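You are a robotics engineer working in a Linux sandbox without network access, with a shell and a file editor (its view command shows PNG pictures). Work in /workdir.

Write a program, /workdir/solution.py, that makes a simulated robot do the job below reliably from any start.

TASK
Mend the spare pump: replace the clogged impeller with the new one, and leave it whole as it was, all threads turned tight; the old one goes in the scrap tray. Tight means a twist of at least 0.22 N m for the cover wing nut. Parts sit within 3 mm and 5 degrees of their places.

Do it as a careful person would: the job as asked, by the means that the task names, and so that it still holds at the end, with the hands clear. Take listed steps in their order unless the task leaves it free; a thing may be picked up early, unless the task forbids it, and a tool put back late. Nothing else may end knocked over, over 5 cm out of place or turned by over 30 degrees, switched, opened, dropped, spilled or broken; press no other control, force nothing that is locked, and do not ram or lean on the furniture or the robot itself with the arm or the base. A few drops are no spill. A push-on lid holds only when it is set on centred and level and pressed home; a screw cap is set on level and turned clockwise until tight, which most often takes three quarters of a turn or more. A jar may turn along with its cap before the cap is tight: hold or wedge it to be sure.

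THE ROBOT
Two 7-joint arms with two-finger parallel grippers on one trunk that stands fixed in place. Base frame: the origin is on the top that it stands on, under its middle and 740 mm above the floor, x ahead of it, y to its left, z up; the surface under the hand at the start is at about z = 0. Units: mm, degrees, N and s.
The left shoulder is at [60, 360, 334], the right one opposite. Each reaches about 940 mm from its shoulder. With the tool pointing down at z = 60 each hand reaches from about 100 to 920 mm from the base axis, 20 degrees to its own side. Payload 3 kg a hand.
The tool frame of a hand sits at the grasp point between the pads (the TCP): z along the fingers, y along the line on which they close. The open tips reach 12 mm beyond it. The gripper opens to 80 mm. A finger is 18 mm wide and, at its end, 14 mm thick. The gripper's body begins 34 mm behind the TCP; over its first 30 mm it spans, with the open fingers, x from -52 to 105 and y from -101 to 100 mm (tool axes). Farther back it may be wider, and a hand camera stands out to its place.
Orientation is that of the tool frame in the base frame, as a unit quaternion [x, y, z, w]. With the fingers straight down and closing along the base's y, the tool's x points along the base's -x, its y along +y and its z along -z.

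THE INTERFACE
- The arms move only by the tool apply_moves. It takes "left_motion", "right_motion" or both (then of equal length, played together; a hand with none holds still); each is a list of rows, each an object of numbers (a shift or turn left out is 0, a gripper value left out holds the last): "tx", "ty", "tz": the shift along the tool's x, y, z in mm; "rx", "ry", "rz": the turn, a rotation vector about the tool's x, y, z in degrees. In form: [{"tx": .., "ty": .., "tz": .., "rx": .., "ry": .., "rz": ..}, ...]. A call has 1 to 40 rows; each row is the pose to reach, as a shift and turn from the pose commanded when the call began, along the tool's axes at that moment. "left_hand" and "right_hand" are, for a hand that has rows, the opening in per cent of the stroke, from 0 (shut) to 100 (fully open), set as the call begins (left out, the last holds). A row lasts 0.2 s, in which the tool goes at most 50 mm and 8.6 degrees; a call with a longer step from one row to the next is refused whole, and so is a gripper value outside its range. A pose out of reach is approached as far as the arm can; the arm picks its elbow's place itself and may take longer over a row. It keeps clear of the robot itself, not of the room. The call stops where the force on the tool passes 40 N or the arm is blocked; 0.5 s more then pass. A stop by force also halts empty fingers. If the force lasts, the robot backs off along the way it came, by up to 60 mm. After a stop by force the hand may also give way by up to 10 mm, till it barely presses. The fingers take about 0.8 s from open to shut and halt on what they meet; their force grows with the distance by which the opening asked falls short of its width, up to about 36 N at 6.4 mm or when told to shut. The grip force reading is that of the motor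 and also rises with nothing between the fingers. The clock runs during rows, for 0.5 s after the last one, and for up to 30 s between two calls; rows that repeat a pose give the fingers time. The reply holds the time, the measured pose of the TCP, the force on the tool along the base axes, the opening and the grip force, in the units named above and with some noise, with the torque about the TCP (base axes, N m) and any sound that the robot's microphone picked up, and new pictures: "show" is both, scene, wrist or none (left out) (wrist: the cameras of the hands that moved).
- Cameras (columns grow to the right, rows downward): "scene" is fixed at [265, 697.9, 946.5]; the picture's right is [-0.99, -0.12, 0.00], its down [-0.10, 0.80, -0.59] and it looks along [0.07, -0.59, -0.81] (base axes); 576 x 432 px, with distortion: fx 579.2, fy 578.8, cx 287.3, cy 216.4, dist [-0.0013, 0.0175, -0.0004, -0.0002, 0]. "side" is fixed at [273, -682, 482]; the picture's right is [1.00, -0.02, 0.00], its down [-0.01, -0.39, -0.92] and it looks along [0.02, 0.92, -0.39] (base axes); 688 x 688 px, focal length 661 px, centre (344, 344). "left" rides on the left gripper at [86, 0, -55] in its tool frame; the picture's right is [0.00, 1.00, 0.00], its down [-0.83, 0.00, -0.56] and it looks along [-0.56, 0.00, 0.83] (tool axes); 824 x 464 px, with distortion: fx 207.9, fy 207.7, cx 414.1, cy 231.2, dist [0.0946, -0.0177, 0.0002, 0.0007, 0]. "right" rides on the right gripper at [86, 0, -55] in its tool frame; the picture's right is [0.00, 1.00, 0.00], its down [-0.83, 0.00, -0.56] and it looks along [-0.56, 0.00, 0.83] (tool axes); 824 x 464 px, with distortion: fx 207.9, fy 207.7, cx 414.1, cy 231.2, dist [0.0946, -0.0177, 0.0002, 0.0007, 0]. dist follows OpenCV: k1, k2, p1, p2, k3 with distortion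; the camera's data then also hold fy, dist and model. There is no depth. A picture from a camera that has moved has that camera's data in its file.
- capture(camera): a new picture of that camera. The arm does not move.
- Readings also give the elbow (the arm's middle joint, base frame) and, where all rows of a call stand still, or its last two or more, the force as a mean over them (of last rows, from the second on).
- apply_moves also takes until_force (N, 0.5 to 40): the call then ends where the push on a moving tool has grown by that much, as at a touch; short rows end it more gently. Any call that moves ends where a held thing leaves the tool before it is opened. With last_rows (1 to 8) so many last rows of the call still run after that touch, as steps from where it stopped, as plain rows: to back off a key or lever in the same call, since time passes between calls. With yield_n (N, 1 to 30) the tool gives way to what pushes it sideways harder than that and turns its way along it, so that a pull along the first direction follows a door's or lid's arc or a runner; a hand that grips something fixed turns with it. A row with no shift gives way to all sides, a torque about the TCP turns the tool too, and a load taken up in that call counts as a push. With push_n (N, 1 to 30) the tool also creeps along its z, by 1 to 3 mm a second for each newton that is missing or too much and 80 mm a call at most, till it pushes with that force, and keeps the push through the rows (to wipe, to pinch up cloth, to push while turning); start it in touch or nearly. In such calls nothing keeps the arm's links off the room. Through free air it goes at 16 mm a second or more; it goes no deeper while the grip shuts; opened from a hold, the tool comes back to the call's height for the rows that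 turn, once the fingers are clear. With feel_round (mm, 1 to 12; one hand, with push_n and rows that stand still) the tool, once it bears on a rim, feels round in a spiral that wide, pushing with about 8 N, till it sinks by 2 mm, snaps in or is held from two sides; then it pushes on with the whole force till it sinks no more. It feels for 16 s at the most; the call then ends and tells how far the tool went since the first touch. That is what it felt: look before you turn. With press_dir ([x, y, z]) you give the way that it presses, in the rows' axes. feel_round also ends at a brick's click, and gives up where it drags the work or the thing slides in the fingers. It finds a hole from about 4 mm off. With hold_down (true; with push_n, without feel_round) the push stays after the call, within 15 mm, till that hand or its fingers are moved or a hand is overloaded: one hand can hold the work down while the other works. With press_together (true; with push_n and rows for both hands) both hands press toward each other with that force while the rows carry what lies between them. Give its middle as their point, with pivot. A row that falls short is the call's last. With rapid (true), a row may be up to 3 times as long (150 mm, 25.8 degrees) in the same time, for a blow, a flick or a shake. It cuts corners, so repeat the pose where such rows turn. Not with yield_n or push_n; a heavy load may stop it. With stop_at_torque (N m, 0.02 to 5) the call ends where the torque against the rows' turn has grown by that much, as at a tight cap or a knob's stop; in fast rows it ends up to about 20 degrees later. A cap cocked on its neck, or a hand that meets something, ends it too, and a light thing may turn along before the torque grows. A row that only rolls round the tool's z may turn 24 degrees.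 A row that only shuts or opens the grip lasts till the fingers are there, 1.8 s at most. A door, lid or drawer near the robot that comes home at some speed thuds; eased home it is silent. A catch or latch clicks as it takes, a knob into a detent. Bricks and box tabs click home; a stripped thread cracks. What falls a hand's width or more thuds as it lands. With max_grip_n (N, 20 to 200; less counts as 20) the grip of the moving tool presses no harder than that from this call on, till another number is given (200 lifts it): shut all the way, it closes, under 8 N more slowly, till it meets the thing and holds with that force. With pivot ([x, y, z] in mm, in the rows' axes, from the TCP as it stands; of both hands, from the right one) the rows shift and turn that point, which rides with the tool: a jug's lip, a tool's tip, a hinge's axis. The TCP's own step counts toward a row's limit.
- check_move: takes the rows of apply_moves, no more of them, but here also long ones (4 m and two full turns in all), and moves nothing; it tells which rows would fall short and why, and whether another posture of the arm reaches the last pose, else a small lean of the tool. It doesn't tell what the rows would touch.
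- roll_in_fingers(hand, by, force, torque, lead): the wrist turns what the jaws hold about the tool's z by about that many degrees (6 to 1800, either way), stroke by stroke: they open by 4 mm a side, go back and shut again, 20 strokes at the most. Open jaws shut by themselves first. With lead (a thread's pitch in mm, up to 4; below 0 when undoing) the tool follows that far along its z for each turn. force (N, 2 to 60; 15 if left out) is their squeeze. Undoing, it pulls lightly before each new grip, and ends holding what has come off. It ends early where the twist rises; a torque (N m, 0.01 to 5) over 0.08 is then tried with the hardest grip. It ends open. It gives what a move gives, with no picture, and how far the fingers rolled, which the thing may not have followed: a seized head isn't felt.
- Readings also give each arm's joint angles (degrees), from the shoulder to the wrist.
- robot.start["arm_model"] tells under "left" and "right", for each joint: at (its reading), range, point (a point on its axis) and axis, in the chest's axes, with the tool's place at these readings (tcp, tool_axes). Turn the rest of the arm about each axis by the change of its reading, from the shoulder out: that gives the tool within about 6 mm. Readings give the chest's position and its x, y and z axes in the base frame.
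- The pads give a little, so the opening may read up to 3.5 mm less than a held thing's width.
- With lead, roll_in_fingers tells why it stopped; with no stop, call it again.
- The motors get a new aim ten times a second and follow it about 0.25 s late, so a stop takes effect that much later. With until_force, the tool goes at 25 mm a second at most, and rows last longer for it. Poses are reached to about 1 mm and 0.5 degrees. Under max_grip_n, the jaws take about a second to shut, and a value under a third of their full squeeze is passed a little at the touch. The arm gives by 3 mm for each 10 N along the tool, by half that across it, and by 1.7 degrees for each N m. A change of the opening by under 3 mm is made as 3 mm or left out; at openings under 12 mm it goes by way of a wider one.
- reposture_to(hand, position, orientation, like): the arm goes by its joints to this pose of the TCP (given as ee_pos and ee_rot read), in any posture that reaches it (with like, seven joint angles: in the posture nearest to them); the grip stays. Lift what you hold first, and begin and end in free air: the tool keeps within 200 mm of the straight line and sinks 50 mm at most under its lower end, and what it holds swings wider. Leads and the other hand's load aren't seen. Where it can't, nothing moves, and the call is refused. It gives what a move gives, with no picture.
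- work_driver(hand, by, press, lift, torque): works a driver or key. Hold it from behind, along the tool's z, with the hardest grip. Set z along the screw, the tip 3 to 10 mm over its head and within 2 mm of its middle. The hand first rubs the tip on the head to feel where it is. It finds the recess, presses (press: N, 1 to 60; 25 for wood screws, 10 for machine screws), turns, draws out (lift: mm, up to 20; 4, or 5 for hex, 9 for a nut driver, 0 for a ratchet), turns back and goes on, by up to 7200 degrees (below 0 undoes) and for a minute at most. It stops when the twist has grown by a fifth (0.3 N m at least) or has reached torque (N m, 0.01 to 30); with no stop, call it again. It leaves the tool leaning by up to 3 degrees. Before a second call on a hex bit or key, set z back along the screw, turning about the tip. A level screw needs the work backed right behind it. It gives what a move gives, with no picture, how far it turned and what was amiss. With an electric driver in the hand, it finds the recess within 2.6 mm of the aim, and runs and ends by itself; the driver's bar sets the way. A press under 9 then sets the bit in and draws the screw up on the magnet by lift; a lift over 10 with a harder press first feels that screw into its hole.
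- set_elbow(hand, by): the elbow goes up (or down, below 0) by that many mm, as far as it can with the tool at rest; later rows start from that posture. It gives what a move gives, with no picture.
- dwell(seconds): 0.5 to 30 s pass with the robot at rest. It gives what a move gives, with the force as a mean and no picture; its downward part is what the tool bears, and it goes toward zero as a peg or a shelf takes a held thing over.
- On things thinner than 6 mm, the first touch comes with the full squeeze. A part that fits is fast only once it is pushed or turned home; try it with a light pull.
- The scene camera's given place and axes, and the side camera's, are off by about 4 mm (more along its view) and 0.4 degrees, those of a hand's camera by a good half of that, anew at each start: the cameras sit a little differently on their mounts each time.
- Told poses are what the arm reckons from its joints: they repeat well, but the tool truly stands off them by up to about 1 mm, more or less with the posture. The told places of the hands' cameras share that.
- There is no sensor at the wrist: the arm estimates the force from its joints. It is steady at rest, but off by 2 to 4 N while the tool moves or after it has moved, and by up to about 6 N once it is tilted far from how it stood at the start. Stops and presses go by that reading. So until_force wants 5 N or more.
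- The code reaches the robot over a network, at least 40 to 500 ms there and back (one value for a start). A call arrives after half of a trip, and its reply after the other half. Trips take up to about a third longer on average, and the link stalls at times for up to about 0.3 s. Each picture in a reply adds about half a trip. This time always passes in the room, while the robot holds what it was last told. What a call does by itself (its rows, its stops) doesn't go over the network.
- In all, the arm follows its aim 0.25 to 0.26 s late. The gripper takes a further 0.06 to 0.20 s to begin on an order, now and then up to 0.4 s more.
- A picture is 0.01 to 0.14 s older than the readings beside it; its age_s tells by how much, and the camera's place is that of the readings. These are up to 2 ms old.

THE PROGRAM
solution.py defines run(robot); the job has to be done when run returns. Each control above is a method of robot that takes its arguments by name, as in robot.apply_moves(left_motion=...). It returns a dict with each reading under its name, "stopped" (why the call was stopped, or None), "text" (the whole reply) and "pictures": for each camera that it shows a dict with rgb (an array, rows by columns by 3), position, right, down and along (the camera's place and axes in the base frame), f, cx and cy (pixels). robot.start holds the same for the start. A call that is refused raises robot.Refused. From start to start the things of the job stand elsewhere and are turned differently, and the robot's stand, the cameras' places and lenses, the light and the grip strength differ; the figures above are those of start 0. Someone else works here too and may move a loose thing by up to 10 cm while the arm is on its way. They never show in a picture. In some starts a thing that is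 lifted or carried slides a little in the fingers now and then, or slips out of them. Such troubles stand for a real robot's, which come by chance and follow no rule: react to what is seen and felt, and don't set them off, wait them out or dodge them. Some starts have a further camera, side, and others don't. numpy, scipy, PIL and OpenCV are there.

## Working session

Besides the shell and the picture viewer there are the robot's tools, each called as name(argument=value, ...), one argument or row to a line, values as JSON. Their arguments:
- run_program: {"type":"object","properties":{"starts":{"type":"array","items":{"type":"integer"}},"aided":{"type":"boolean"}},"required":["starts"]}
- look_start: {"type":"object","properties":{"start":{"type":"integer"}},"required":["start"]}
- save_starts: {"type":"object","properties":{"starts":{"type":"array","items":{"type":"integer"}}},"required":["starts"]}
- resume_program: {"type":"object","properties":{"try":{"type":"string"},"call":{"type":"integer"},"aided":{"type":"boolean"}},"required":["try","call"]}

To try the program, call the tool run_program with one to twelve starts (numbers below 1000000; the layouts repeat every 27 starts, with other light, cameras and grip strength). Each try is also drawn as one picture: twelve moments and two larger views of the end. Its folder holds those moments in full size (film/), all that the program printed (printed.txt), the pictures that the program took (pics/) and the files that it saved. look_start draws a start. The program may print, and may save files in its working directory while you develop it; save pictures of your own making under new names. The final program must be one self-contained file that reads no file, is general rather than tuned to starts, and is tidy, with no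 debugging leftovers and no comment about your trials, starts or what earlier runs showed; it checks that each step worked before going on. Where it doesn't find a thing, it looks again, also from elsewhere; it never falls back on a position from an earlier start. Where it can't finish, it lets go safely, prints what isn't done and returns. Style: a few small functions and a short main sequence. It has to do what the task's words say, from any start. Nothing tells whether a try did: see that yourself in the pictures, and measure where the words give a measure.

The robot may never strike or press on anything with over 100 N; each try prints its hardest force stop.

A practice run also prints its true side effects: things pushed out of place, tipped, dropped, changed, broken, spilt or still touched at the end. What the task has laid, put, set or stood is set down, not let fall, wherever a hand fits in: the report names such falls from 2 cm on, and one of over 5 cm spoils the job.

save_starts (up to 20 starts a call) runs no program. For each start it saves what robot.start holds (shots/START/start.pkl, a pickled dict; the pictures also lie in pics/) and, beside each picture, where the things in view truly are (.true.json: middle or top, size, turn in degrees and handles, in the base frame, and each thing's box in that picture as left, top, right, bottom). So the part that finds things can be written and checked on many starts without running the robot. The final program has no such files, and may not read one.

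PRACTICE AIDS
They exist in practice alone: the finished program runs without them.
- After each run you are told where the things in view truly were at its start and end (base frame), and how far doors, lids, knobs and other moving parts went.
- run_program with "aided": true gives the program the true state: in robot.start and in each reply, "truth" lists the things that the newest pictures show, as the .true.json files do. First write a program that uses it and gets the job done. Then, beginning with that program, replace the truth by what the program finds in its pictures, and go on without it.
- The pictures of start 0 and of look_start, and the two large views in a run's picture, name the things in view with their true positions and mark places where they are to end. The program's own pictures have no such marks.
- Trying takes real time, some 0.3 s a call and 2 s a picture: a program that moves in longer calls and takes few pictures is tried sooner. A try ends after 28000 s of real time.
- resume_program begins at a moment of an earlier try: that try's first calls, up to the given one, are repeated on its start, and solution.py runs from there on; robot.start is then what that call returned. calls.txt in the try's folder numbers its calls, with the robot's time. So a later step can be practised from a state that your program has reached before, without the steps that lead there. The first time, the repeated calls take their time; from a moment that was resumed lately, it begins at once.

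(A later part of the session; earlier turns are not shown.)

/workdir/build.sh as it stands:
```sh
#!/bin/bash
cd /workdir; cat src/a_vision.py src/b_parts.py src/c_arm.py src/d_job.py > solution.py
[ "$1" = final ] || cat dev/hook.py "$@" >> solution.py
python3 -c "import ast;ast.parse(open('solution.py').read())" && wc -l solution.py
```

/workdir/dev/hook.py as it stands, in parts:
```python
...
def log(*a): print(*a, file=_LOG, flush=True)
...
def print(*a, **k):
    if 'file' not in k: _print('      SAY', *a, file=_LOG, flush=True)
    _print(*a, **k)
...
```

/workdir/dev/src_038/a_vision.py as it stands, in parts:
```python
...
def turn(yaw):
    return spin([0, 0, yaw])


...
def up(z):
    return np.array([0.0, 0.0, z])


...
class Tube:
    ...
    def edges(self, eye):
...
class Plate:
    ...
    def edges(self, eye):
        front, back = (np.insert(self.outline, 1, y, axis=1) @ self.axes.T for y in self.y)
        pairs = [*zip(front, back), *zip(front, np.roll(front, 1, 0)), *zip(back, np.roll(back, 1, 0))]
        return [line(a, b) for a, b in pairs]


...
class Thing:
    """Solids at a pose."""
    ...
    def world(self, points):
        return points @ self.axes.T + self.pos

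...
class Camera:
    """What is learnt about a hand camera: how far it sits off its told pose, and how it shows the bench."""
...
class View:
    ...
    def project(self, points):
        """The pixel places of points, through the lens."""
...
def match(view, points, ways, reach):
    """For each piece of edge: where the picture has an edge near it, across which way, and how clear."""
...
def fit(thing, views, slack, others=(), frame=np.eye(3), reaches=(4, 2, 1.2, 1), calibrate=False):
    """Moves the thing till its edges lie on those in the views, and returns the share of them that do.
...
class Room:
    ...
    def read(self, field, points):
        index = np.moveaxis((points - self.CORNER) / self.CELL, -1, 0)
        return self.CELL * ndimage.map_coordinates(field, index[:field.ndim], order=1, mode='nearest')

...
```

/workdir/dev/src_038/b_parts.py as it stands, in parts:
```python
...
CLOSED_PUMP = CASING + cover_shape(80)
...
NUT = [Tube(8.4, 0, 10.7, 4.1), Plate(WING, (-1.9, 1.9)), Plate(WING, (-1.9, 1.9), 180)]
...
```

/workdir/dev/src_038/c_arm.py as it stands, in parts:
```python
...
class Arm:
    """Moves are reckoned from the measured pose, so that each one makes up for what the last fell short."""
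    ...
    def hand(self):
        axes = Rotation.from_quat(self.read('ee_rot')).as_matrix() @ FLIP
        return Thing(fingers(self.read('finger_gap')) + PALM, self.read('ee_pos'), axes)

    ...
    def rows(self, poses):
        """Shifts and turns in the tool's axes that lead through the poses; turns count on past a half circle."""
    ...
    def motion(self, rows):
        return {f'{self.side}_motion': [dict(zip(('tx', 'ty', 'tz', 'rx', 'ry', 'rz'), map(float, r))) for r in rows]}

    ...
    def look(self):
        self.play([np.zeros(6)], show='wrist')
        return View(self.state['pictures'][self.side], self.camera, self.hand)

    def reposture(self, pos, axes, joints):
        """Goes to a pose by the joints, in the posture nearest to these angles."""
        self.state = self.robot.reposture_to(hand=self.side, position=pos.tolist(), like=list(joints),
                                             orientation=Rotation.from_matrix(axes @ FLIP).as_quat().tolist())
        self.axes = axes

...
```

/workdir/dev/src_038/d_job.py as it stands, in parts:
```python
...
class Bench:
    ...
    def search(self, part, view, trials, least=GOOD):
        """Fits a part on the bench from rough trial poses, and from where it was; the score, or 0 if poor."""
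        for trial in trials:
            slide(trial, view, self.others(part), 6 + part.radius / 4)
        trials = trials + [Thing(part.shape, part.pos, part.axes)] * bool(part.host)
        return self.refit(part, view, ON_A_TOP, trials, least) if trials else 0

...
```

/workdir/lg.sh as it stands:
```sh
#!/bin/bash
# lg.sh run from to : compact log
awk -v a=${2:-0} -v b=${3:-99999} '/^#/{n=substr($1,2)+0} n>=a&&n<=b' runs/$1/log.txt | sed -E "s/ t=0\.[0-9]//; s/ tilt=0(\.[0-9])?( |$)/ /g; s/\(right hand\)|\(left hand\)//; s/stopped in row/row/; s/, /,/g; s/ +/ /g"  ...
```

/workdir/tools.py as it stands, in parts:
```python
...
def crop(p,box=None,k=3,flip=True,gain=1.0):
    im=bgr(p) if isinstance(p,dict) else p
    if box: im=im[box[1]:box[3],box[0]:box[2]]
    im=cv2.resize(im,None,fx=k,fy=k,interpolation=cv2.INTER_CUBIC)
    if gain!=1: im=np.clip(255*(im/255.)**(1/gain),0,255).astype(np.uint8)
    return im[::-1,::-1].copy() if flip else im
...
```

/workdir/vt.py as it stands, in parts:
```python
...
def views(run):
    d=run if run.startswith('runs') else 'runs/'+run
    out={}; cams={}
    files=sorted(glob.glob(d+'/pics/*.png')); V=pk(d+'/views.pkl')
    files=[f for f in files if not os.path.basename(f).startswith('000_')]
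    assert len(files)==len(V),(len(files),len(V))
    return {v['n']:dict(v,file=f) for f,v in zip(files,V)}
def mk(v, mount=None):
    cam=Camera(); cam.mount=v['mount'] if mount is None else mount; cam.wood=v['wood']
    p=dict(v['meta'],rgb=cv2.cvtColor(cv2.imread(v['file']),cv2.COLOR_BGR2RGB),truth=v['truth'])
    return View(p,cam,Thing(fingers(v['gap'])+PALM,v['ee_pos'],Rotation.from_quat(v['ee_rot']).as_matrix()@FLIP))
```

run_program(
  starts=[223,7],
  aided=true,
)

```text
start 223: the program ran to its end; ended at 70 s after 229 calls; force stops 0; side effects: none; picture: runs/040_start223/film.png
truly, at the start (base frame, mm): new impeller middle [119.0, -11.0, 15.0], turned -34.0 degrees; pump cover middle [195.0, 200.0, 106.0], turned -90.0 degrees; shaft cap middle [195.0, 200.0, 105.0], turned -90.0 degrees; cover wing nut middle [195.0, 268.0, 105.0], turned -90.0 degrees; cover wing nut middle [195.0, 132.0, 105.0], turned -90.0 degrees; clogged impeller middle [195.0, 200.0, 81.0], turned -90.0 degrees; scrap top [272.0, 9.0, 4.0], turned -96.0 degrees; pump leaflet middle [557.0, 267.0, 133.0], turned -79.0 degrees
truly, at the end (base frame, mm): new impeller middle [119.0, -11.0, 15.0], turned -34.0 degrees; pump cover middle [195.0, 200.0, 106.0], turned -90.0 degrees; shaft cap middle [195.0, 200.0, 105.0], turned -90.0 degrees; cover wing nut middle [195.0, 268.0, 105.0], turned -90.0 degrees; cover wing nut middle [195.0, 132.0, 105.0], turned -90.0 degrees; clogged impeller middle [195.0, 200.0, 81.0], turned -90.0 degrees; scrap top [272.0, 9.0, 4.0], turned -96.0 degrees; spare pump body middle [208.0, 200.0, 53.0], turned -90.0 degrees; scrap tray middle [272.0, 9.0, 14.0], turned -96.0 degrees; pump leaflet middle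 [557.0, 267.0, 133.0], turned -79.0 degrees
80 r-26 | r-15 r 35 r 35 r 35 r 35 r 35 r 35 r 35 |   ok o  2 o  0 o  1 o  2 o  3   ok   ok [ 138.  -164.   583.9]
92 r-12 |   ok r  6 r  5 r  5 r  7   ok   ok   ok |   ok o 16 o 11 o 13 o 19   ok   ok   ok [ 140.9 -165.   582.9]
104   ok |   ok r  9 r  9 r 11 r 34   ok   ok   ok |   ok o 30 r 20 r 22 r 42   ok   ok   ok [ 144.9 -165.9  581.8]
116   ok |   ok r 33 r 27 r 33   ok   ok   ok   ok |   ok r 44 r 31 r 35   ok   ok   ok   ok [ 149.9 -166.8  581. ]
128   ok |   ok   ok o 39 o 41   ok   ok   ok   ok |   ok   ok o 39 o 42   ok   ok   ok   ok [ 153.9 -168.2  580.9]
140   ok |   ok   ok o 39 o 41   ok   ok   ok   ok |   ok   ok o 39 o 41   ok   ok   ok   ok [ 159.  -168.2  578.9]
152   ok |   ok   ok o 40 o 40   ok   ok   ok   ok |   ok   ok o 40 o 41   ok   ok   ok   ok [ 163.1 -168.8  577.9]
164   ok |   ok   ok o 41 o 40 r 42   ok   ok   ok |   ok   ok o 41 o 42 r 45   ok   ok   ok [ 167.  -171.   578.1]
176   ok |   ok   ok o 39 r 28 r 25 r 31   ok   ok |   ok   ok o 39 r 33 r 33   ok   ok   ok [ 174.  -172.   575.9]
188   ok |   ok   ok r 27 r 16 r 16 r 22   ok   ok |   ok   ok o 34 r 21 r 22 r 36   ok   ok [ 177.8 -172.1  573.1]

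start 7: the program ran to its end; ended at 55 s after 229 calls; force stops 0; side effects: none; picture: runs/040_start7/film.png
truly, at the start (base frame, mm): new impeller middle [119.0, -11.0, 15.0], turned -34.0 degrees; pump cover middle [195.0, 200.0, 106.0], turned -90.0 degrees; cover wing nut middle [195.0, 268.0, 105.0], turned -90.0 degrees; cover wing nut middle [195.0, 132.0, 105.0], turned -90.0 degrees; scrap top [272.0, 9.0, 4.0], turned -96.0 degrees; pump leaflet middle [557.0, 267.0, 133.0], turned -79.0 degrees
truly, at the end (base frame, mm): new impeller middle [119.0, -11.0, 15.0], turned -34.0 degrees; pump cover middle [195.0, 200.0, 106.0], turned -90.0 degrees; shaft cap middle [195.0, 200.0, 105.0], turned -90.0 degrees; cover wing nut middle [195.0, 268.0, 105.0], turned -90.0 degrees; cover wing nut middle [195.0, 132.0, 105.0], turned -90.0 degrees; scrap top [272.0, 9.0, 4.0], turned -96.0 degrees; spare pump body middle [208.0, 200.0, 53.0], turned -90.0 degrees; scrap tray middle [272.0, 9.0, 14.0], turned -96.0 degrees; pump leaflet middle [557.0, 267.0, 133.0], turned -79.0 degrees
80 r-26 | r-14 r 36 r 36 r 36 r 36 r 36 r 36 r 36 |   ok o  2 o  1 o  1 o  2 o  4   ok   ok [ 154.9 -168.   580.7]
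92 r-12 |   ok r  5 r  3 r  4 r  6   ok   ok   ok |   ok o 15 o 11 o 11 o 19   ok   ok   ok [ 159.2 -169.3  580. ]
104   ok |   ok r  9 r  7 r 10 r 27   ok   ok   ok |   ok o 30 r 20 r 22 r 41   ok   ok   ok [ 163.  -168.8  578.1]
116   ok |   ok r 35 r 27 r 32   ok   ok   ok   ok |   ok r 44 r 31 r 35   ok   ok   ok   ok [ 167.1 -169.   577. ]
128   ok |   ok   ok o 39 o 39   ok   ok   ok   ok |   ok   ok o 40 o 41   ok   ok   ok   ok [ 173.  -171.7  576.1]
140   ok |   ok   ok o 40 o 42   ok   ok   ok   ok |   ok   ok o 41 o 42   ok   ok   ok   ok [ 177.  -171.9  574. ]
152   ok |   ok   ok o 40 o 41   ok   ok   ok   ok |   ok   ok o 39 o 41   ok   ok   ok   ok [ 182.1 -174.   573.1]
164   ok |   ok   ok o 39 o 40 r 41   ok   ok   ok |   ok   ok o 39 o 41 r 45   ok   ok   ok [ 188.1 -175.   571.1]
176   ok |   ok   ok o 39 r 30 r 27 r 33   ok   ok |   ok   ok o 39 r 33 r 33   ok   ok   ok [ 193.1 -175.   568. ]
188   ok |   ok   ok r 27 r 16 r 16 r 20   ok   ok |   ok   ok o 34 r 22 r 22 r 37   ok   ok [ 198.1 -174.9  565. ]
```

```bash
cd /workdir && cat > dev/e17.py <<'E'

def _run(robot):
    arm = Arm(robot, 'right')
    print(arm.hand.pos, arm.hand.yaw, arm.read('joint angles'), arm.read('elbow'), robot.start['left_joint angles'])
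    c = np.array([195, 268, 94.])
    ring = [c + up(25) + 30 * turn(a)[:, 0] for a in range(0, 360, 60)]
    for yaw in (108, 121, 135, 150):
        poses = [(p, turn(yaw)) for p in ring]
        print(yaw, robot.r.check_move(**arm.motion(arm.rows(poses)))['text'][:330])
E
./build.sh dev/e17.py
```

```text
1326 solution.py
```

resume_program(
  try="038_start223",
  call=434,
)

```text
start 223: the program ran to its end; ended at 652 s after 4 calls; force stops 0; side effects: none; picture: runs/041_start223/film.png
truly, at the start (base frame, mm): new impeller middle [119.0, -11.0, 15.0], turned -34.0 degrees; pump cover middle [195.0, 200.0, 106.0], turned -90.0 degrees; shaft cap middle [195.0, 200.0, 105.0], turned -90.0 degrees; cover wing nut middle [195.0, 268.0, 105.0], turned -90.0 degrees; cover wing nut middle [195.0, 132.0, 105.0], turned -90.0 degrees; clogged impeller middle [195.0, 200.0, 81.0], turned -90.0 degrees; scrap top [272.0, 9.0, 4.0], turned -96.0 degrees; pump leaflet middle [557.0, 267.0, 133.0], turned -79.0 degrees
truly, at the end (base frame, mm): new impeller middle [195.0, 201.0, 81.0], turned -150.0 degrees; pump cover middle [195.0, 201.0, 106.0], turned -90.0 degrees; shaft cap middle [195.0, 200.0, 105.0], turned -58.0 degrees; cover wing nut middle [195.0, 268.0, 112.0], turned -75.0 degrees; cover wing nut middle [381.0, -139.0, 11.0], turned -91.0 degrees; clogged impeller middle [273.0, 10.0, 19.0], turned -90.0 degrees; scrap top [272.0, 10.0, 4.0], turned -96.0 degrees; spare pump body middle [208.0, 200.0, 53.0], turned -90.0 degrees; scrap tray middle [272.0, 10.0, 14.0], turned -96.0 degrees; pump leaflet middle [557.0, 267.0, 133.0], turned -79.0 degrees
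[196.3 268.9 148.8] 90.16208098070415 [-70.7 -34.6 145.2 105.   25.5  48.3 -28.2] [  26.9 -122.   555.1] [-121.5, 30.1, -4.4, 85.0, 2.7, 65.0, -1.3]
108 right hand would fall short: row 2, 3 (row 2: the arm would meet the other arm; short by 20.0 mm and 0.0 degrees; another posture of the arm reaches the last pose)
121 right hand would fall short: row 2, 3 (row 2: the arm would meet the other arm; short by 19.0 mm and 0.0 degrees; another posture of the arm reaches the last pose)
135 right hand would fall short: row 2, 3 (row 2: the arm would meet the other arm; short by 20.0 mm and 0.0 degrees; another posture of the arm reaches the last pose)
150 right hand would fall short: row 2, 3 (row 2: the arm would meet the other arm; short by 19.0 mm and 0.0 degrees; another posture of the arm reaches the last pose)
```

```bash
cd /workdir && cat > t23.py <<'E'
import glob,re,collections,numpy as np
S=collections.defaultdict(list)
for f in sorted(glob.glob('runs/03[169]_start*/log.txt')+glob.glob('runs/02[789]_start*/log.txt')):
    who=''; z=0
    for l in open(f):
        if l.startswith('#'):
            who=l.split()[2].split('>')[0]; z=float(re.search(r'p=\[[^,]*,[^,]*,([^\]]*)\]',l).group(1))
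        m=re.match(r'\s+FIT (.*?) q=([\d.]+)( POOR)? n=(\d+)',l)
        if m and '!!' not in l and 'err' in l or m and m.group(1)=='pump':
            if int(m.group(4))>90: continue
            S[(m.group(1),who, int(z//10)*10 if m.group(1)=='pump' and who=='watch_pump' else '')].append((float(m.group(2)),f.split('/')[1]))
for k,v in sorted(S.items(),key=str):
    if len(v)<15: continue
    per={}
    for q,r in v: per[r]=min(per.get(r,1),q)
    low=sorted(per.items(),key=lambda x:x[1])[:5]
    print(k,len(v),'med %.2f'%np.median([q for q,_ in v]),' '.join(f"{r.split('start')[1]}:{q:.2f}" for r,q in low))
E
python3 t23.py
```

```text
('clogged impeller', 'close_on', '') 118 med 0.87 120:0.74 115:0.75 118:0.75 127:0.75 120:0.77
('clogged impeller', 'set_down', '') 120 med 0.86 113:0.52 118:0.73 115:0.74 110:0.75 120:0.76
('clogged impeller', 'watch_pump', '') 55 med 0.90 115:0.82 126:0.82 115:0.83 120:0.83 223:0.83
('cover', 'close_on', '') 232 med 0.87 152:0.71 115:0.75 118:0.75 153:0.75 115:0.76
('cover', 'inspect', '') 74 med 0.92 115:0.84 152:0.85 153:0.85 122:0.86 133:0.86
('cover', 'set_down', '') 111 med 0.90 152:0.76 138:0.84 117:0.86 132:0.86 135:0.86
('cover', 'watch_pump', '') 151 med 0.87 151:0.68 118:0.76 115:0.77 157:0.78 152:0.79
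('new impeller', 'close_on', '') 167 med 0.89 129:0.74 118:0.75 132:0.76 151:0.77 152:0.77
('new impeller', 'inspect', '') 183 med 0.86 152:0.70 223:0.72 115:0.73 157:0.73 118:0.74
('new impeller', 'set_down', '') 39 med 0.86 124:0.63 223:0.75 118:0.78 115:0.79 123:0.79
('new impeller', 'watch_pump', '') 108 med 0.86 154:0.59 109:0.69 129:0.71 120:0.76 152:0.77
('pump', 'inspect', '') 78 med 0.86 109:0.61 114:0.70 114:0.70 121:0.70 110:0.71
('pump', 'watch_pump', 130) 110 med 0.87 133:0.78 223:0.80 115:0.81 156:0.81 157:0.82
('pump', 'watch_pump', 140) 723 med 0.84 152:0.65 111:0.67 118:0.67 127:0.68 120:0.68
('pump', 'watch_pump', 150) 298 med 0.89 157:0.71 221:0.72 127:0.74 120:0.74 150:0.74
('pump', 'watch_pump', 160) 214 med 0.87 109:0.43 221:0.47 153:0.72 110:0.75 114:0.77
('shaft cap', 'close_on', '') 231 med 0.95 108:0.76 111:0.76 125:0.76 124:0.77 114:0.78
('shaft cap', 'inspect', '') 83 med 0.98 114:0.90 158:0.92 133:0.93 110:0.95 113:0.95
('shaft cap', 'set_down', '') 112 med 0.98 136:0.80 126:0.84 151:0.84 125:0.85 115:0.86
('shaft cap', 'watch_pump', '') 195 med 0.95 131:0.55 111:0.73 223:0.76 153:0.77 152:0.79
('wing nut', 'close_on', '') 869 med 0.89 115:0.68 115:0.68 133:0.72 138:0.72 157:0.72
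('wing nut', 'inspect', '') 132 med 0.89 124:0.61 118:0.75 152:0.79 123:0.80 131:0.80
('wing nut', 'set_down', '') 250 med 0.88 110:0.32 122:0.32 138:0.33 113:0.39 124:0.41
('wing nut', 'watch_pump', '') 755 med 0.85 122:0.27 129:0.30 108:0.41 131:0.41 137:0.43
```

```bash
cd /workdir && grep -E "CAL" runs/039_start221/log.txt; grep -B1 "pump q=0.5" runs/039_start221/log.txt | head -3 | cut -c1-150; grep -B1 "pump q=0.4" runs/0*_start109/log.txt | head -3 | cut -c1-170; cat > t24.py <<'E'
from vt import *
V=views('039_start221')
n=[n for n,v in V.items() if v['who'].startswith('watch_pump') and 160<v['ee_pos'][2]<170][0]
v=mk(V[n]); t=Thing(CLOSED_PUMP,[295,200,0]); print(fit(t,[v],(20,20,.1,0,0,20)),t.pos,t.yaw)
p,w=t.edges(v,[]); P=t.world(p); uv,nrm,clear=match(v,P,w@t.axes.T,1); miss=((v.project(P)-uv)*nrm).sum(1)
print('clear',clear.mean(),'in',(abs(miss)<1).mean())
box=(290,70,530,320);k=4
im=crop(v.picture,box,k,False,1.8)
for u,c,m in zip((v.project(P)-box[:2]+.5)*k-.5,clear,miss):
    cv2.circle(im,tuple(np.round(u).astype(int)),2,(0,255,0) if c>.7 and abs(m)<1 else (0,0,255) if abs(m)>=1 else (0,255,255),-1)
cv2.imwrite('v/a.png',im)
E
python3 t24.py
```

```text
      CAL q=0.86 [3.73, -1.39, 4.11, -0.21, 0.02, 0.12]
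#170 331.1 watch_pump>look>look p=[294.9, 199.4, 165.2] y=89.7 t=0.1 F=[-0.8, 1.6, 0.8] Mz=0.0 gap=64.0 
      FIT pump q=0.55 POOR n=0 at [295.2 200.3   0. ] yaw=0.1 tilt=0.0 err=[0.2 0.3 0. ] eyaw=0 tilt=0
      FIT pump q=0.52 POOR n=21 at [295.2 200.3   0. ] yaw=0.1 tilt=0.0 err=[0.2 0.3 0. ] eyaw=0 tilt=0
runs/027_start109/log.txt-#197 417.9 watch_pump>look>look p=[295.5, 200.3, 163.3] y=90.0 t=0.3 F=[-0.1, 0.8, 2.5] Mz=0.13 gap=64.1 
runs/027_start109/log.txt:      FIT pump q=0.44 POOR n=0 at [295.5 199.9   0. ] yaw=-0.0 tilt=0.0 err=[-157.5  125.9   80. ] eyaw=-18 tilt=180 !!
runs/027_start109/log.txt:      FIT pump q=0.43 POOR n=21 at [295.5 199.9   0. ] yaw=-0.0 tilt=0.0 err=[-157.5  125.9   80. ] eyaw=-18 tilt=180 !!
0.5495363 [294.94 202.22   0.  ] -0.00785206745641925
clear 0.8565866 in 0.6322115384615384
```

View /workdir/v/a.png

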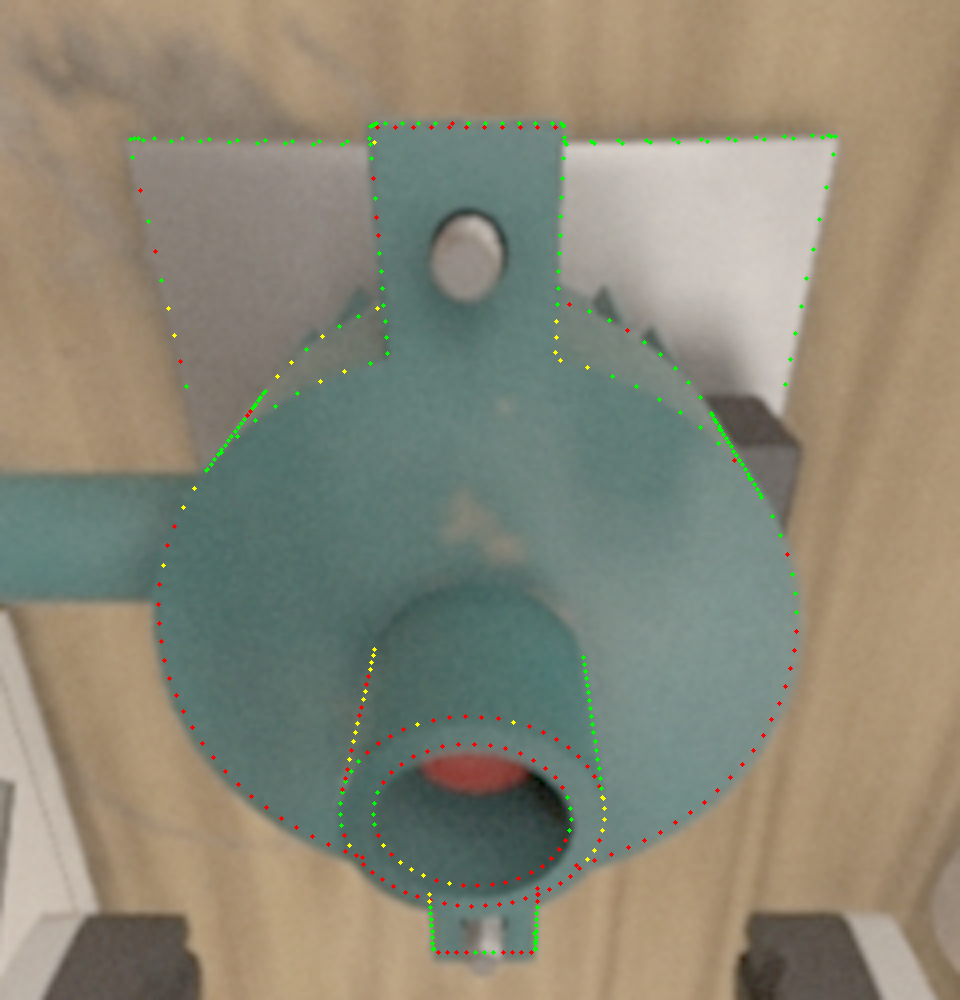

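```bash
cd /workdir && cat > t25.py <<'E'
from vt import *
import sys
V=views('039_start221')
cal=[n for n,v in V.items() if v['who'].startswith('measure_pump')]
near=[n for n,v in V.items() if v['who'].startswith('watch_pump') and 160<v['ee_pos'][2]<170][:1]
print(cal,near,[np.round(V[n]['ee_pos']) for n in cal])
nuts=[Thing(NUT,[295,200+y,94],turn(90)) for y in (68,-68)]
def go(ns,m0,pos,reaches=(5,3,2,1.2,1)):
    cam=Camera(); cam.mount=np.array(m0,float); cam.wood=V[ns[0]]['wood']
    vs=[mk(V[n]) for n in ns]
    for v in vs: v.camera=cam
    t=Thing(CLOSED_PUMP,pos); q=fit(t,vs,(20,20,.1,0,0,20),nuts,reaches=reaches,calibrate=True)
    sc=[round(float(fit(Thing(CLOSED_PUMP,t.pos,t.axes),[v],(20,20,.1,0,0,20),nuts)),2) for v in vs]
    v=mk(V[near[0]],cam.mount); tt=Thing(CLOSED_PUMP,t.pos,t.axes); q2=fit(tt,[v],(20,20,.1,0,0,20))
    print(round(q,2),cam.mount,t.pos,sc,'near',round(q2,2),tt.pos); return cam.mount,t.pos
m,p=go(cal,np.zeros(6),[298.4,200,0])
m,p=go(cal,m,p)
m,p=go(cal+near,m,p)
m,p=go(cal+near,m,p)
E
python3 t25.py; grep -h CAL runs/03[16]_start*/log.txt | sed -E 's/ +/ /g' | tr '\n' ' '
```

```text
[13, 16, 19, 22] [170] [array([299., 200., 300.]), array([298., 201., 180.]), array([298., 201., 180.]), array([298., 200., 180.])]
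0.86 [ 3.73 -1.39  4.11 -0.21  0.02  0.12] [295.07 200.39   0.  ] [0.87, 0.84, 0.89, 0.87] near 0.55 [294.95 202.23   0.  ]
0.86 [ 3.73 -1.39  4.11 -0.21  0.02  0.12] [295.07 200.39   0.  ] [0.86, 0.84, 0.89, 0.86] near 0.55 [294.95 202.23   0.  ]
0.77 [ 3.76 -1.41  4.09 -0.2   0.03  0.13] [295.08 200.39   0.  ] [0.86, 0.84, 0.88, 0.86, 0.54] near 0.55 [294.93 202.22   0.  ]
0.77 [ 3.76 -1.41  4.1  -0.2   0.03  0.13] [295.08 200.39   0.  ] [0.86, 0.84, 0.88, 0.86, 0.54] near 0.55 [294.94 202.22   0.  ]
 CAL q=0.86 [-1.1, -0.12, 3.19, -0.14, -0.02, -0.03]  CAL q=0.90 [-0.03, -0.35, 1.28, 0.01, -0.02, 0.01]  CAL q=0.90 [-0.94, -1.59, -1.17, -0.29, 0.0, -0.01]  CAL q=0.86 [-1.08, -0.55, -5.85, -0.1, -0.1, -0.07]  CAL q=0.88 [-1.44, -2.28, 1.16, -0.2, 0.01, -0.04]  CAL q=0.85 [-1.96, -0.46, -1.95, -0.02, -0.19, -0.17]  CAL q=0.91 [0.22, 1.1, 2.35, 0.09, -0.14, -0.09]  CAL q=0.90 [1.5, 1.1, 1.73, 0.24, -0.04, 0.01]  CAL q=0.92 [-0.32, -0.25, -5.84, 0.22, 0.01, 0.0]  CAL q=0.93 [-1.02, 0.54, -0.41, 0.08, -0.21, -0.14]  CAL q=0.89 [-1.08, 0.36, -0.4, 0.19, 0.07, -0.01]  CAL q=0.91 [-0.41, -0.87, -1.05, 0.22, -0.14, -0.11]  CAL q=0.91 [0.48, -2.09, 0.56, 0.09, -0.27, -0.2]  CAL q=0.91 [1.9, 0.23, 1.27, 0.18, -0.05, -0.01]  CAL q=0.92 [-0.22, -1.82, -0.32, 0.23, -0.16, -0.1]  CAL q=0.88 [0.95, -1.15, 1.01, 0.13, -0.13, -0.11]  CAL q=0.88 [1.23, -1.4, 4.43, -0.03, -0.19, -0.13]  CAL q=0.82 [-1.02, -1.08, -0.76, 0.2, -0.15, -0.09]  CAL q=0.86 [0.32, -0.47, 1.36, -0.01, -0.16, -0.09]  CAL q=0.88 [-1.42, -0.18, -4.35, 0.19, -0.1, -0.08]  CAL q=0.87 [-0.94, -0.17, -2.83, -0.02, -0.17, -0.16]  CAL q=0.88 [-0.08, 0.28, 5.17, -0.1, 0.12, 0.11]  CAL q=0.85 [-0.15, -1.79, 3.47, -0.04, -0.04, -0.02]  CAL q=0.90 [0.35, 1.65, 1.18, 0.09, -0.26, -0.17] 
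```

```bash
cd /workdir && cat > t26.py <<'E'
from vt import *
V=views('039_start221')
for n,vv in V.items():
    if not (vv['who'].startswith(('watch_pump','inspect','measure')) and np.linalg.norm(vv['ee_pos'][:2]-[295,200])<10) or n>200: continue
    v=mk(vv,np.array([3.73,-1.39,4.11,-0.21,0.02,0.12])); out=[]
    for sl in [(.1,.1,.1,0,0,.1),(20,20,.1,0,0,20),(20,20,20,0,0,20)]:
        t=Thing(CLOSED_PUMP,[295.07,200.39,0]); q=fit(t,[v],sl); out+= [round(float(q),2),t.pos]
    print(n,vv['ee_pos'],vv['meta']['position']-vv['ee_pos'],vv['meta']['age_s'],*out)
E
python3 t26.py; W=130 ./lg.sh 039_start221 166 171
```

```text
#166 324.5 set_down>look>look p=[199.8,-20.1,49.0] y=90.0 F=[-2.0,1.8,0.4] Mz=-0.05 gap=48.0 
 FIT wing nut q=0.85 n=0 at [199.5 -19.8 0. ] yaw=89.2 err=[0.5 1.2 0. ] eyaw=-1 
#167 326.6 watch_pump>travel>go p=[200.1,-19.8,179.6] y=90.2 F=[-1.9,1.0,-0.8] Mz=-0.09 gap=48.0 
#168 328.8 watch_pump>travel>go p=[295.7,200.9,180.3] y=90.1 F=[-0.9,0.3,0.6] Mz=-0.05 gap=64.0 
#169 330.2 watch_pump>travel>go p=[295.1,199.2,164.9] y=89.7 F=[-0.7,1.6,0.8] Mz=0.01 gap=64.0 
#170 331.1 watch_pump>look>look p=[294.9,199.4,165.2] y=89.7 F=[-0.8,1.6,0.8] Mz=0.0 gap=64.0 
 FIT pump q=0.55 POOR n=0 at [295.2 200.3 0. ] yaw=0.1 err=[0.2 0.3 0. ] eyaw=0 
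 FIT pump q=0.52 POOR n=21 at [295.2 200.3 0. ] yaw=0.1 err=[0.2 0.3 0. ] eyaw=0 Traceback (most recent call last):
  File "/workdir/t26.py", line 4, in <module>
    if not (vv['who'].startswith(('watch_pump','inspect','measure')) and np.linalg.norm(vv['ee_pos'][:2]-[295,200])<10) or n>200: continue
                                                                                        ~~~~~~~~~~~~~~~~^~~~~~~~~~
TypeError: unsupported operand type(s) for -: 'list' and 'list'
```

```bash
cd /workdir && sed -i "s/vv\['ee_pos'\]\[:2\]-/np.array(vv['ee_pos'][:2])-/; s/vv\['meta'\]\['position'\]-/np.array(vv['meta']['position'])-/" t26.py && python3 t26.py
```

```text
10 [295.4, 205.1, 302.2] [  0.1 -86.4  54.9] 0.037 0.89 [295.07 200.39   0.  ] 0.89 [294.92 200.54   0.  ] 0.89 [294.92 200.53   0.02]
13 [298.6, 200.5, 299.8] [  0.  -86.   55.2] 0.039 0.87 [295.07 200.39   0.  ] 0.86 [294.98 200.51   0.  ] 0.86 [294.98 200.5    0.07]
16 [298.4, 200.6, 180.0] [-84.5 -15.2  55.5] 0.024 0.81 [295.07 200.39   0.  ] 0.8 [295.12 200.34   0.  ] 0.82 [295.05 200.32   0.3 ]
19 [298.3, 200.7, 180.3] [ -0.7 -86.1  55.2] 0.039 0.87 [295.07 200.39   0.  ] 0.87 [295.03 200.31   0.  ] 0.87 [295.03 200.27   0.22]
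22 [298.3, 200.5, 180.1] [ 83.9 -15.2  55.5] 0.043 0.81 [295.07 200.39   0.  ] 0.81 [295.11 200.44   0.  ] 0.82 [294.98 200.46  -0.35]
170 [294.9, 199.4, 165.2] [ -0.7 -86.3  55.1] 0.036 0.38 [295.07 200.39   0.  ] 0.56 [294.95 202.22   0.  ] 0.83 [294.95 201.85   2.48]
173 [295.9, 200.4, 269.5] [  0.3 -85.6  55.5] 0.032 0.37 [295.07 200.39   0.  ] 0.86 [295.24 202.78   0.  ] 0.91 [295.2  202.38   2.25]
177 [295.0, 203.1, 164.7] [  0.4 -86.   55.4] 0.051 0.31 [295.07 200.39   0.  ] 0.5 [295.12 202.3    0.  ] 0.83 [295.13 201.93   2.65]
180 [294.3, 202.3, 270.0] [ -0.9 -86.1  55.3] 0.04 0.47 [295.07 200.39   0.  ] 0.85 [294.98 202.29   0.  ] 0.9 [294.95 201.87   2.55]
184 [295.5, 202.7, 164.7] [ -0.2 -86.1  55.1] 0.023 0.33 [295.07 200.39   0.  ] 0.55 [295.11 202.17   0.  ] 0.86 [295.11 201.88   2.48]
187 [295.2, 202.0, 269.6] [ -0.2 -86.3  55.4] 0.041 0.45 [295.07 200.39   0.  ] 0.83 [295.06 202.37   0.  ] 0.9 [295.02 201.95   2.42]
191 [294.6, 203.0, 165.0] [  0.3 -86.3  55. ] 0.047 0.35 [295.07 200.39   0.  ] 0.52 [294.87 202.18   0.  ] 0.83 [294.83 201.81   2.59]
194 [294.8, 202.3, 269.7] [ -0.9 -85.9  55.5] 0.033 0.42 [295.07 200.39   0.  ] 0.87 [294.94 202.47   0.  ] 0.89 [294.95 202.12   2.27]
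198 [295.1, 202.8, 164.6] [ -0.5 -86.3  55. ] 0.049 0.35 [295.07 200.39   0.  ] 0.5 [294.69 202.02   0.  ] 0.84 [294.77 201.65   2.52]
```

```bash
cd /workdir && grep -E " (331\.1|330\.2) s" runs/039_start221/calls.txt; cat > dev/e17.py <<'E'

def _run(robot):
    arm = Arm(robot, 'right')
    print(arm.hand.pos, arm.hand.yaw, arm.read('joint angles'), arm.read('elbow'))
    def probe():
        v = arm.look(); arm.camera.mount = np.array([3.73,-1.39,4.11,-0.21,0.02,0.12])
        t = Thing(CLOSED_PUMP, [295, 200.4, 0]); q = fit(t, [v], (20, 20, 20, 0, 0, 20))
        print(round(float(q), 2), np.round(t.pos, 2).tolist(), arm.read('joint angles'), arm.read('elbow'))
    pos, axes = arm.hand.pos, arm.hand.axes
    probe()
    arm.go(pos + up(135)); arm.go(*arm.home); print(arm.read('joint angles'))
    arm.reposture(*arm.home, [30, -10, 5, 130, 0, 70, 35]); print(arm.read('joint angles'))
    arm.go(pos + up(135), axes); arm.go(pos, axes); probe()
E
./build.sh dev/e17.py
```

```text
315 330.2 s apply_moves
317 331.1 s apply_moves
1330 solution.py
```

resume_program(
  try="039_start221",
  call=317,
)

```text
start 221: the program ran to its end; ended at 350 s after 7 calls; force stops 0; side effects: none; picture: runs/042_start221/film.png
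truly, at the start (base frame, mm): new impeller middle [239.0, 53.0, 15.0], turned 13.0 degrees; pump cover middle [295.0, 200.0, 106.0], turned -90.0 degrees; shaft cap middle [295.0, 200.0, 105.0], turned -90.0 degrees; cover wing nut middle [295.0, 268.0, 105.0], turned -90.0 degrees; cover wing nut middle [295.0, 132.0, 105.0], turned -90.0 degrees; scrap top [409.0, -72.0, 4.0], turned -106.0 degrees; pump leaflet middle [532.0, 278.0, 133.0], turned -94.0 degrees; scrap tray middle [409.0, -72.0, 14.0], turned -106.0 degrees
truly, at the end (base frame, mm): new impeller middle [239.0, 53.0, 15.0], turned 13.0 degrees; pump cover middle [295.0, 200.0, 106.0], turned -90.0 degrees; shaft cap middle [295.0, 200.0, 105.0], turned -90.0 degrees; cover wing nut middle [280.0, -41.0, 11.0], turned 112.0 degrees; cover wing nut middle [199.0, -21.0, 11.0], turned -90.0 degrees; scrap top [409.0, -72.0, 4.0], turned -106.0 degrees; spare pump body middle [308.0, 200.0, 53.0], turned -90.0 degrees; pump leaflet middle [532.0, 278.0, 133.0], turned -94.0 degrees; scrap tray middle [409.0, -72.0, 14.0], turned -106.0 degrees; penlight middle [240.0, -160.0, 11.0], turned 1.0 degrees; grease tub middle [80.0, -120.0, 35.0], turned -86.0 degrees
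[294.9 199.3 165.2] 89.6758953503042 [-61.6 -36.7 124.5 112.6  38.9  51.5 -47.3] [  12.  -128.9  559.9]
0.82 [295.06, 201.95, 2.58] [-61.6 -36.7 124.5 112.6  38.9  51.5 -47.3] [  12.  -128.9  559.9]
[  2.5 -57.2  18.5 152.3  15.7  83.9 -79. ]
[ 80.7 -69.  -34.  150.6 -31.5  93.6 -25.3]
0.86 [295.73, 200.48, 0.48] [106.8  29.  -41.8 114.   26.5  46.1 -39.4] [  53.  -146.1  580.9]
```

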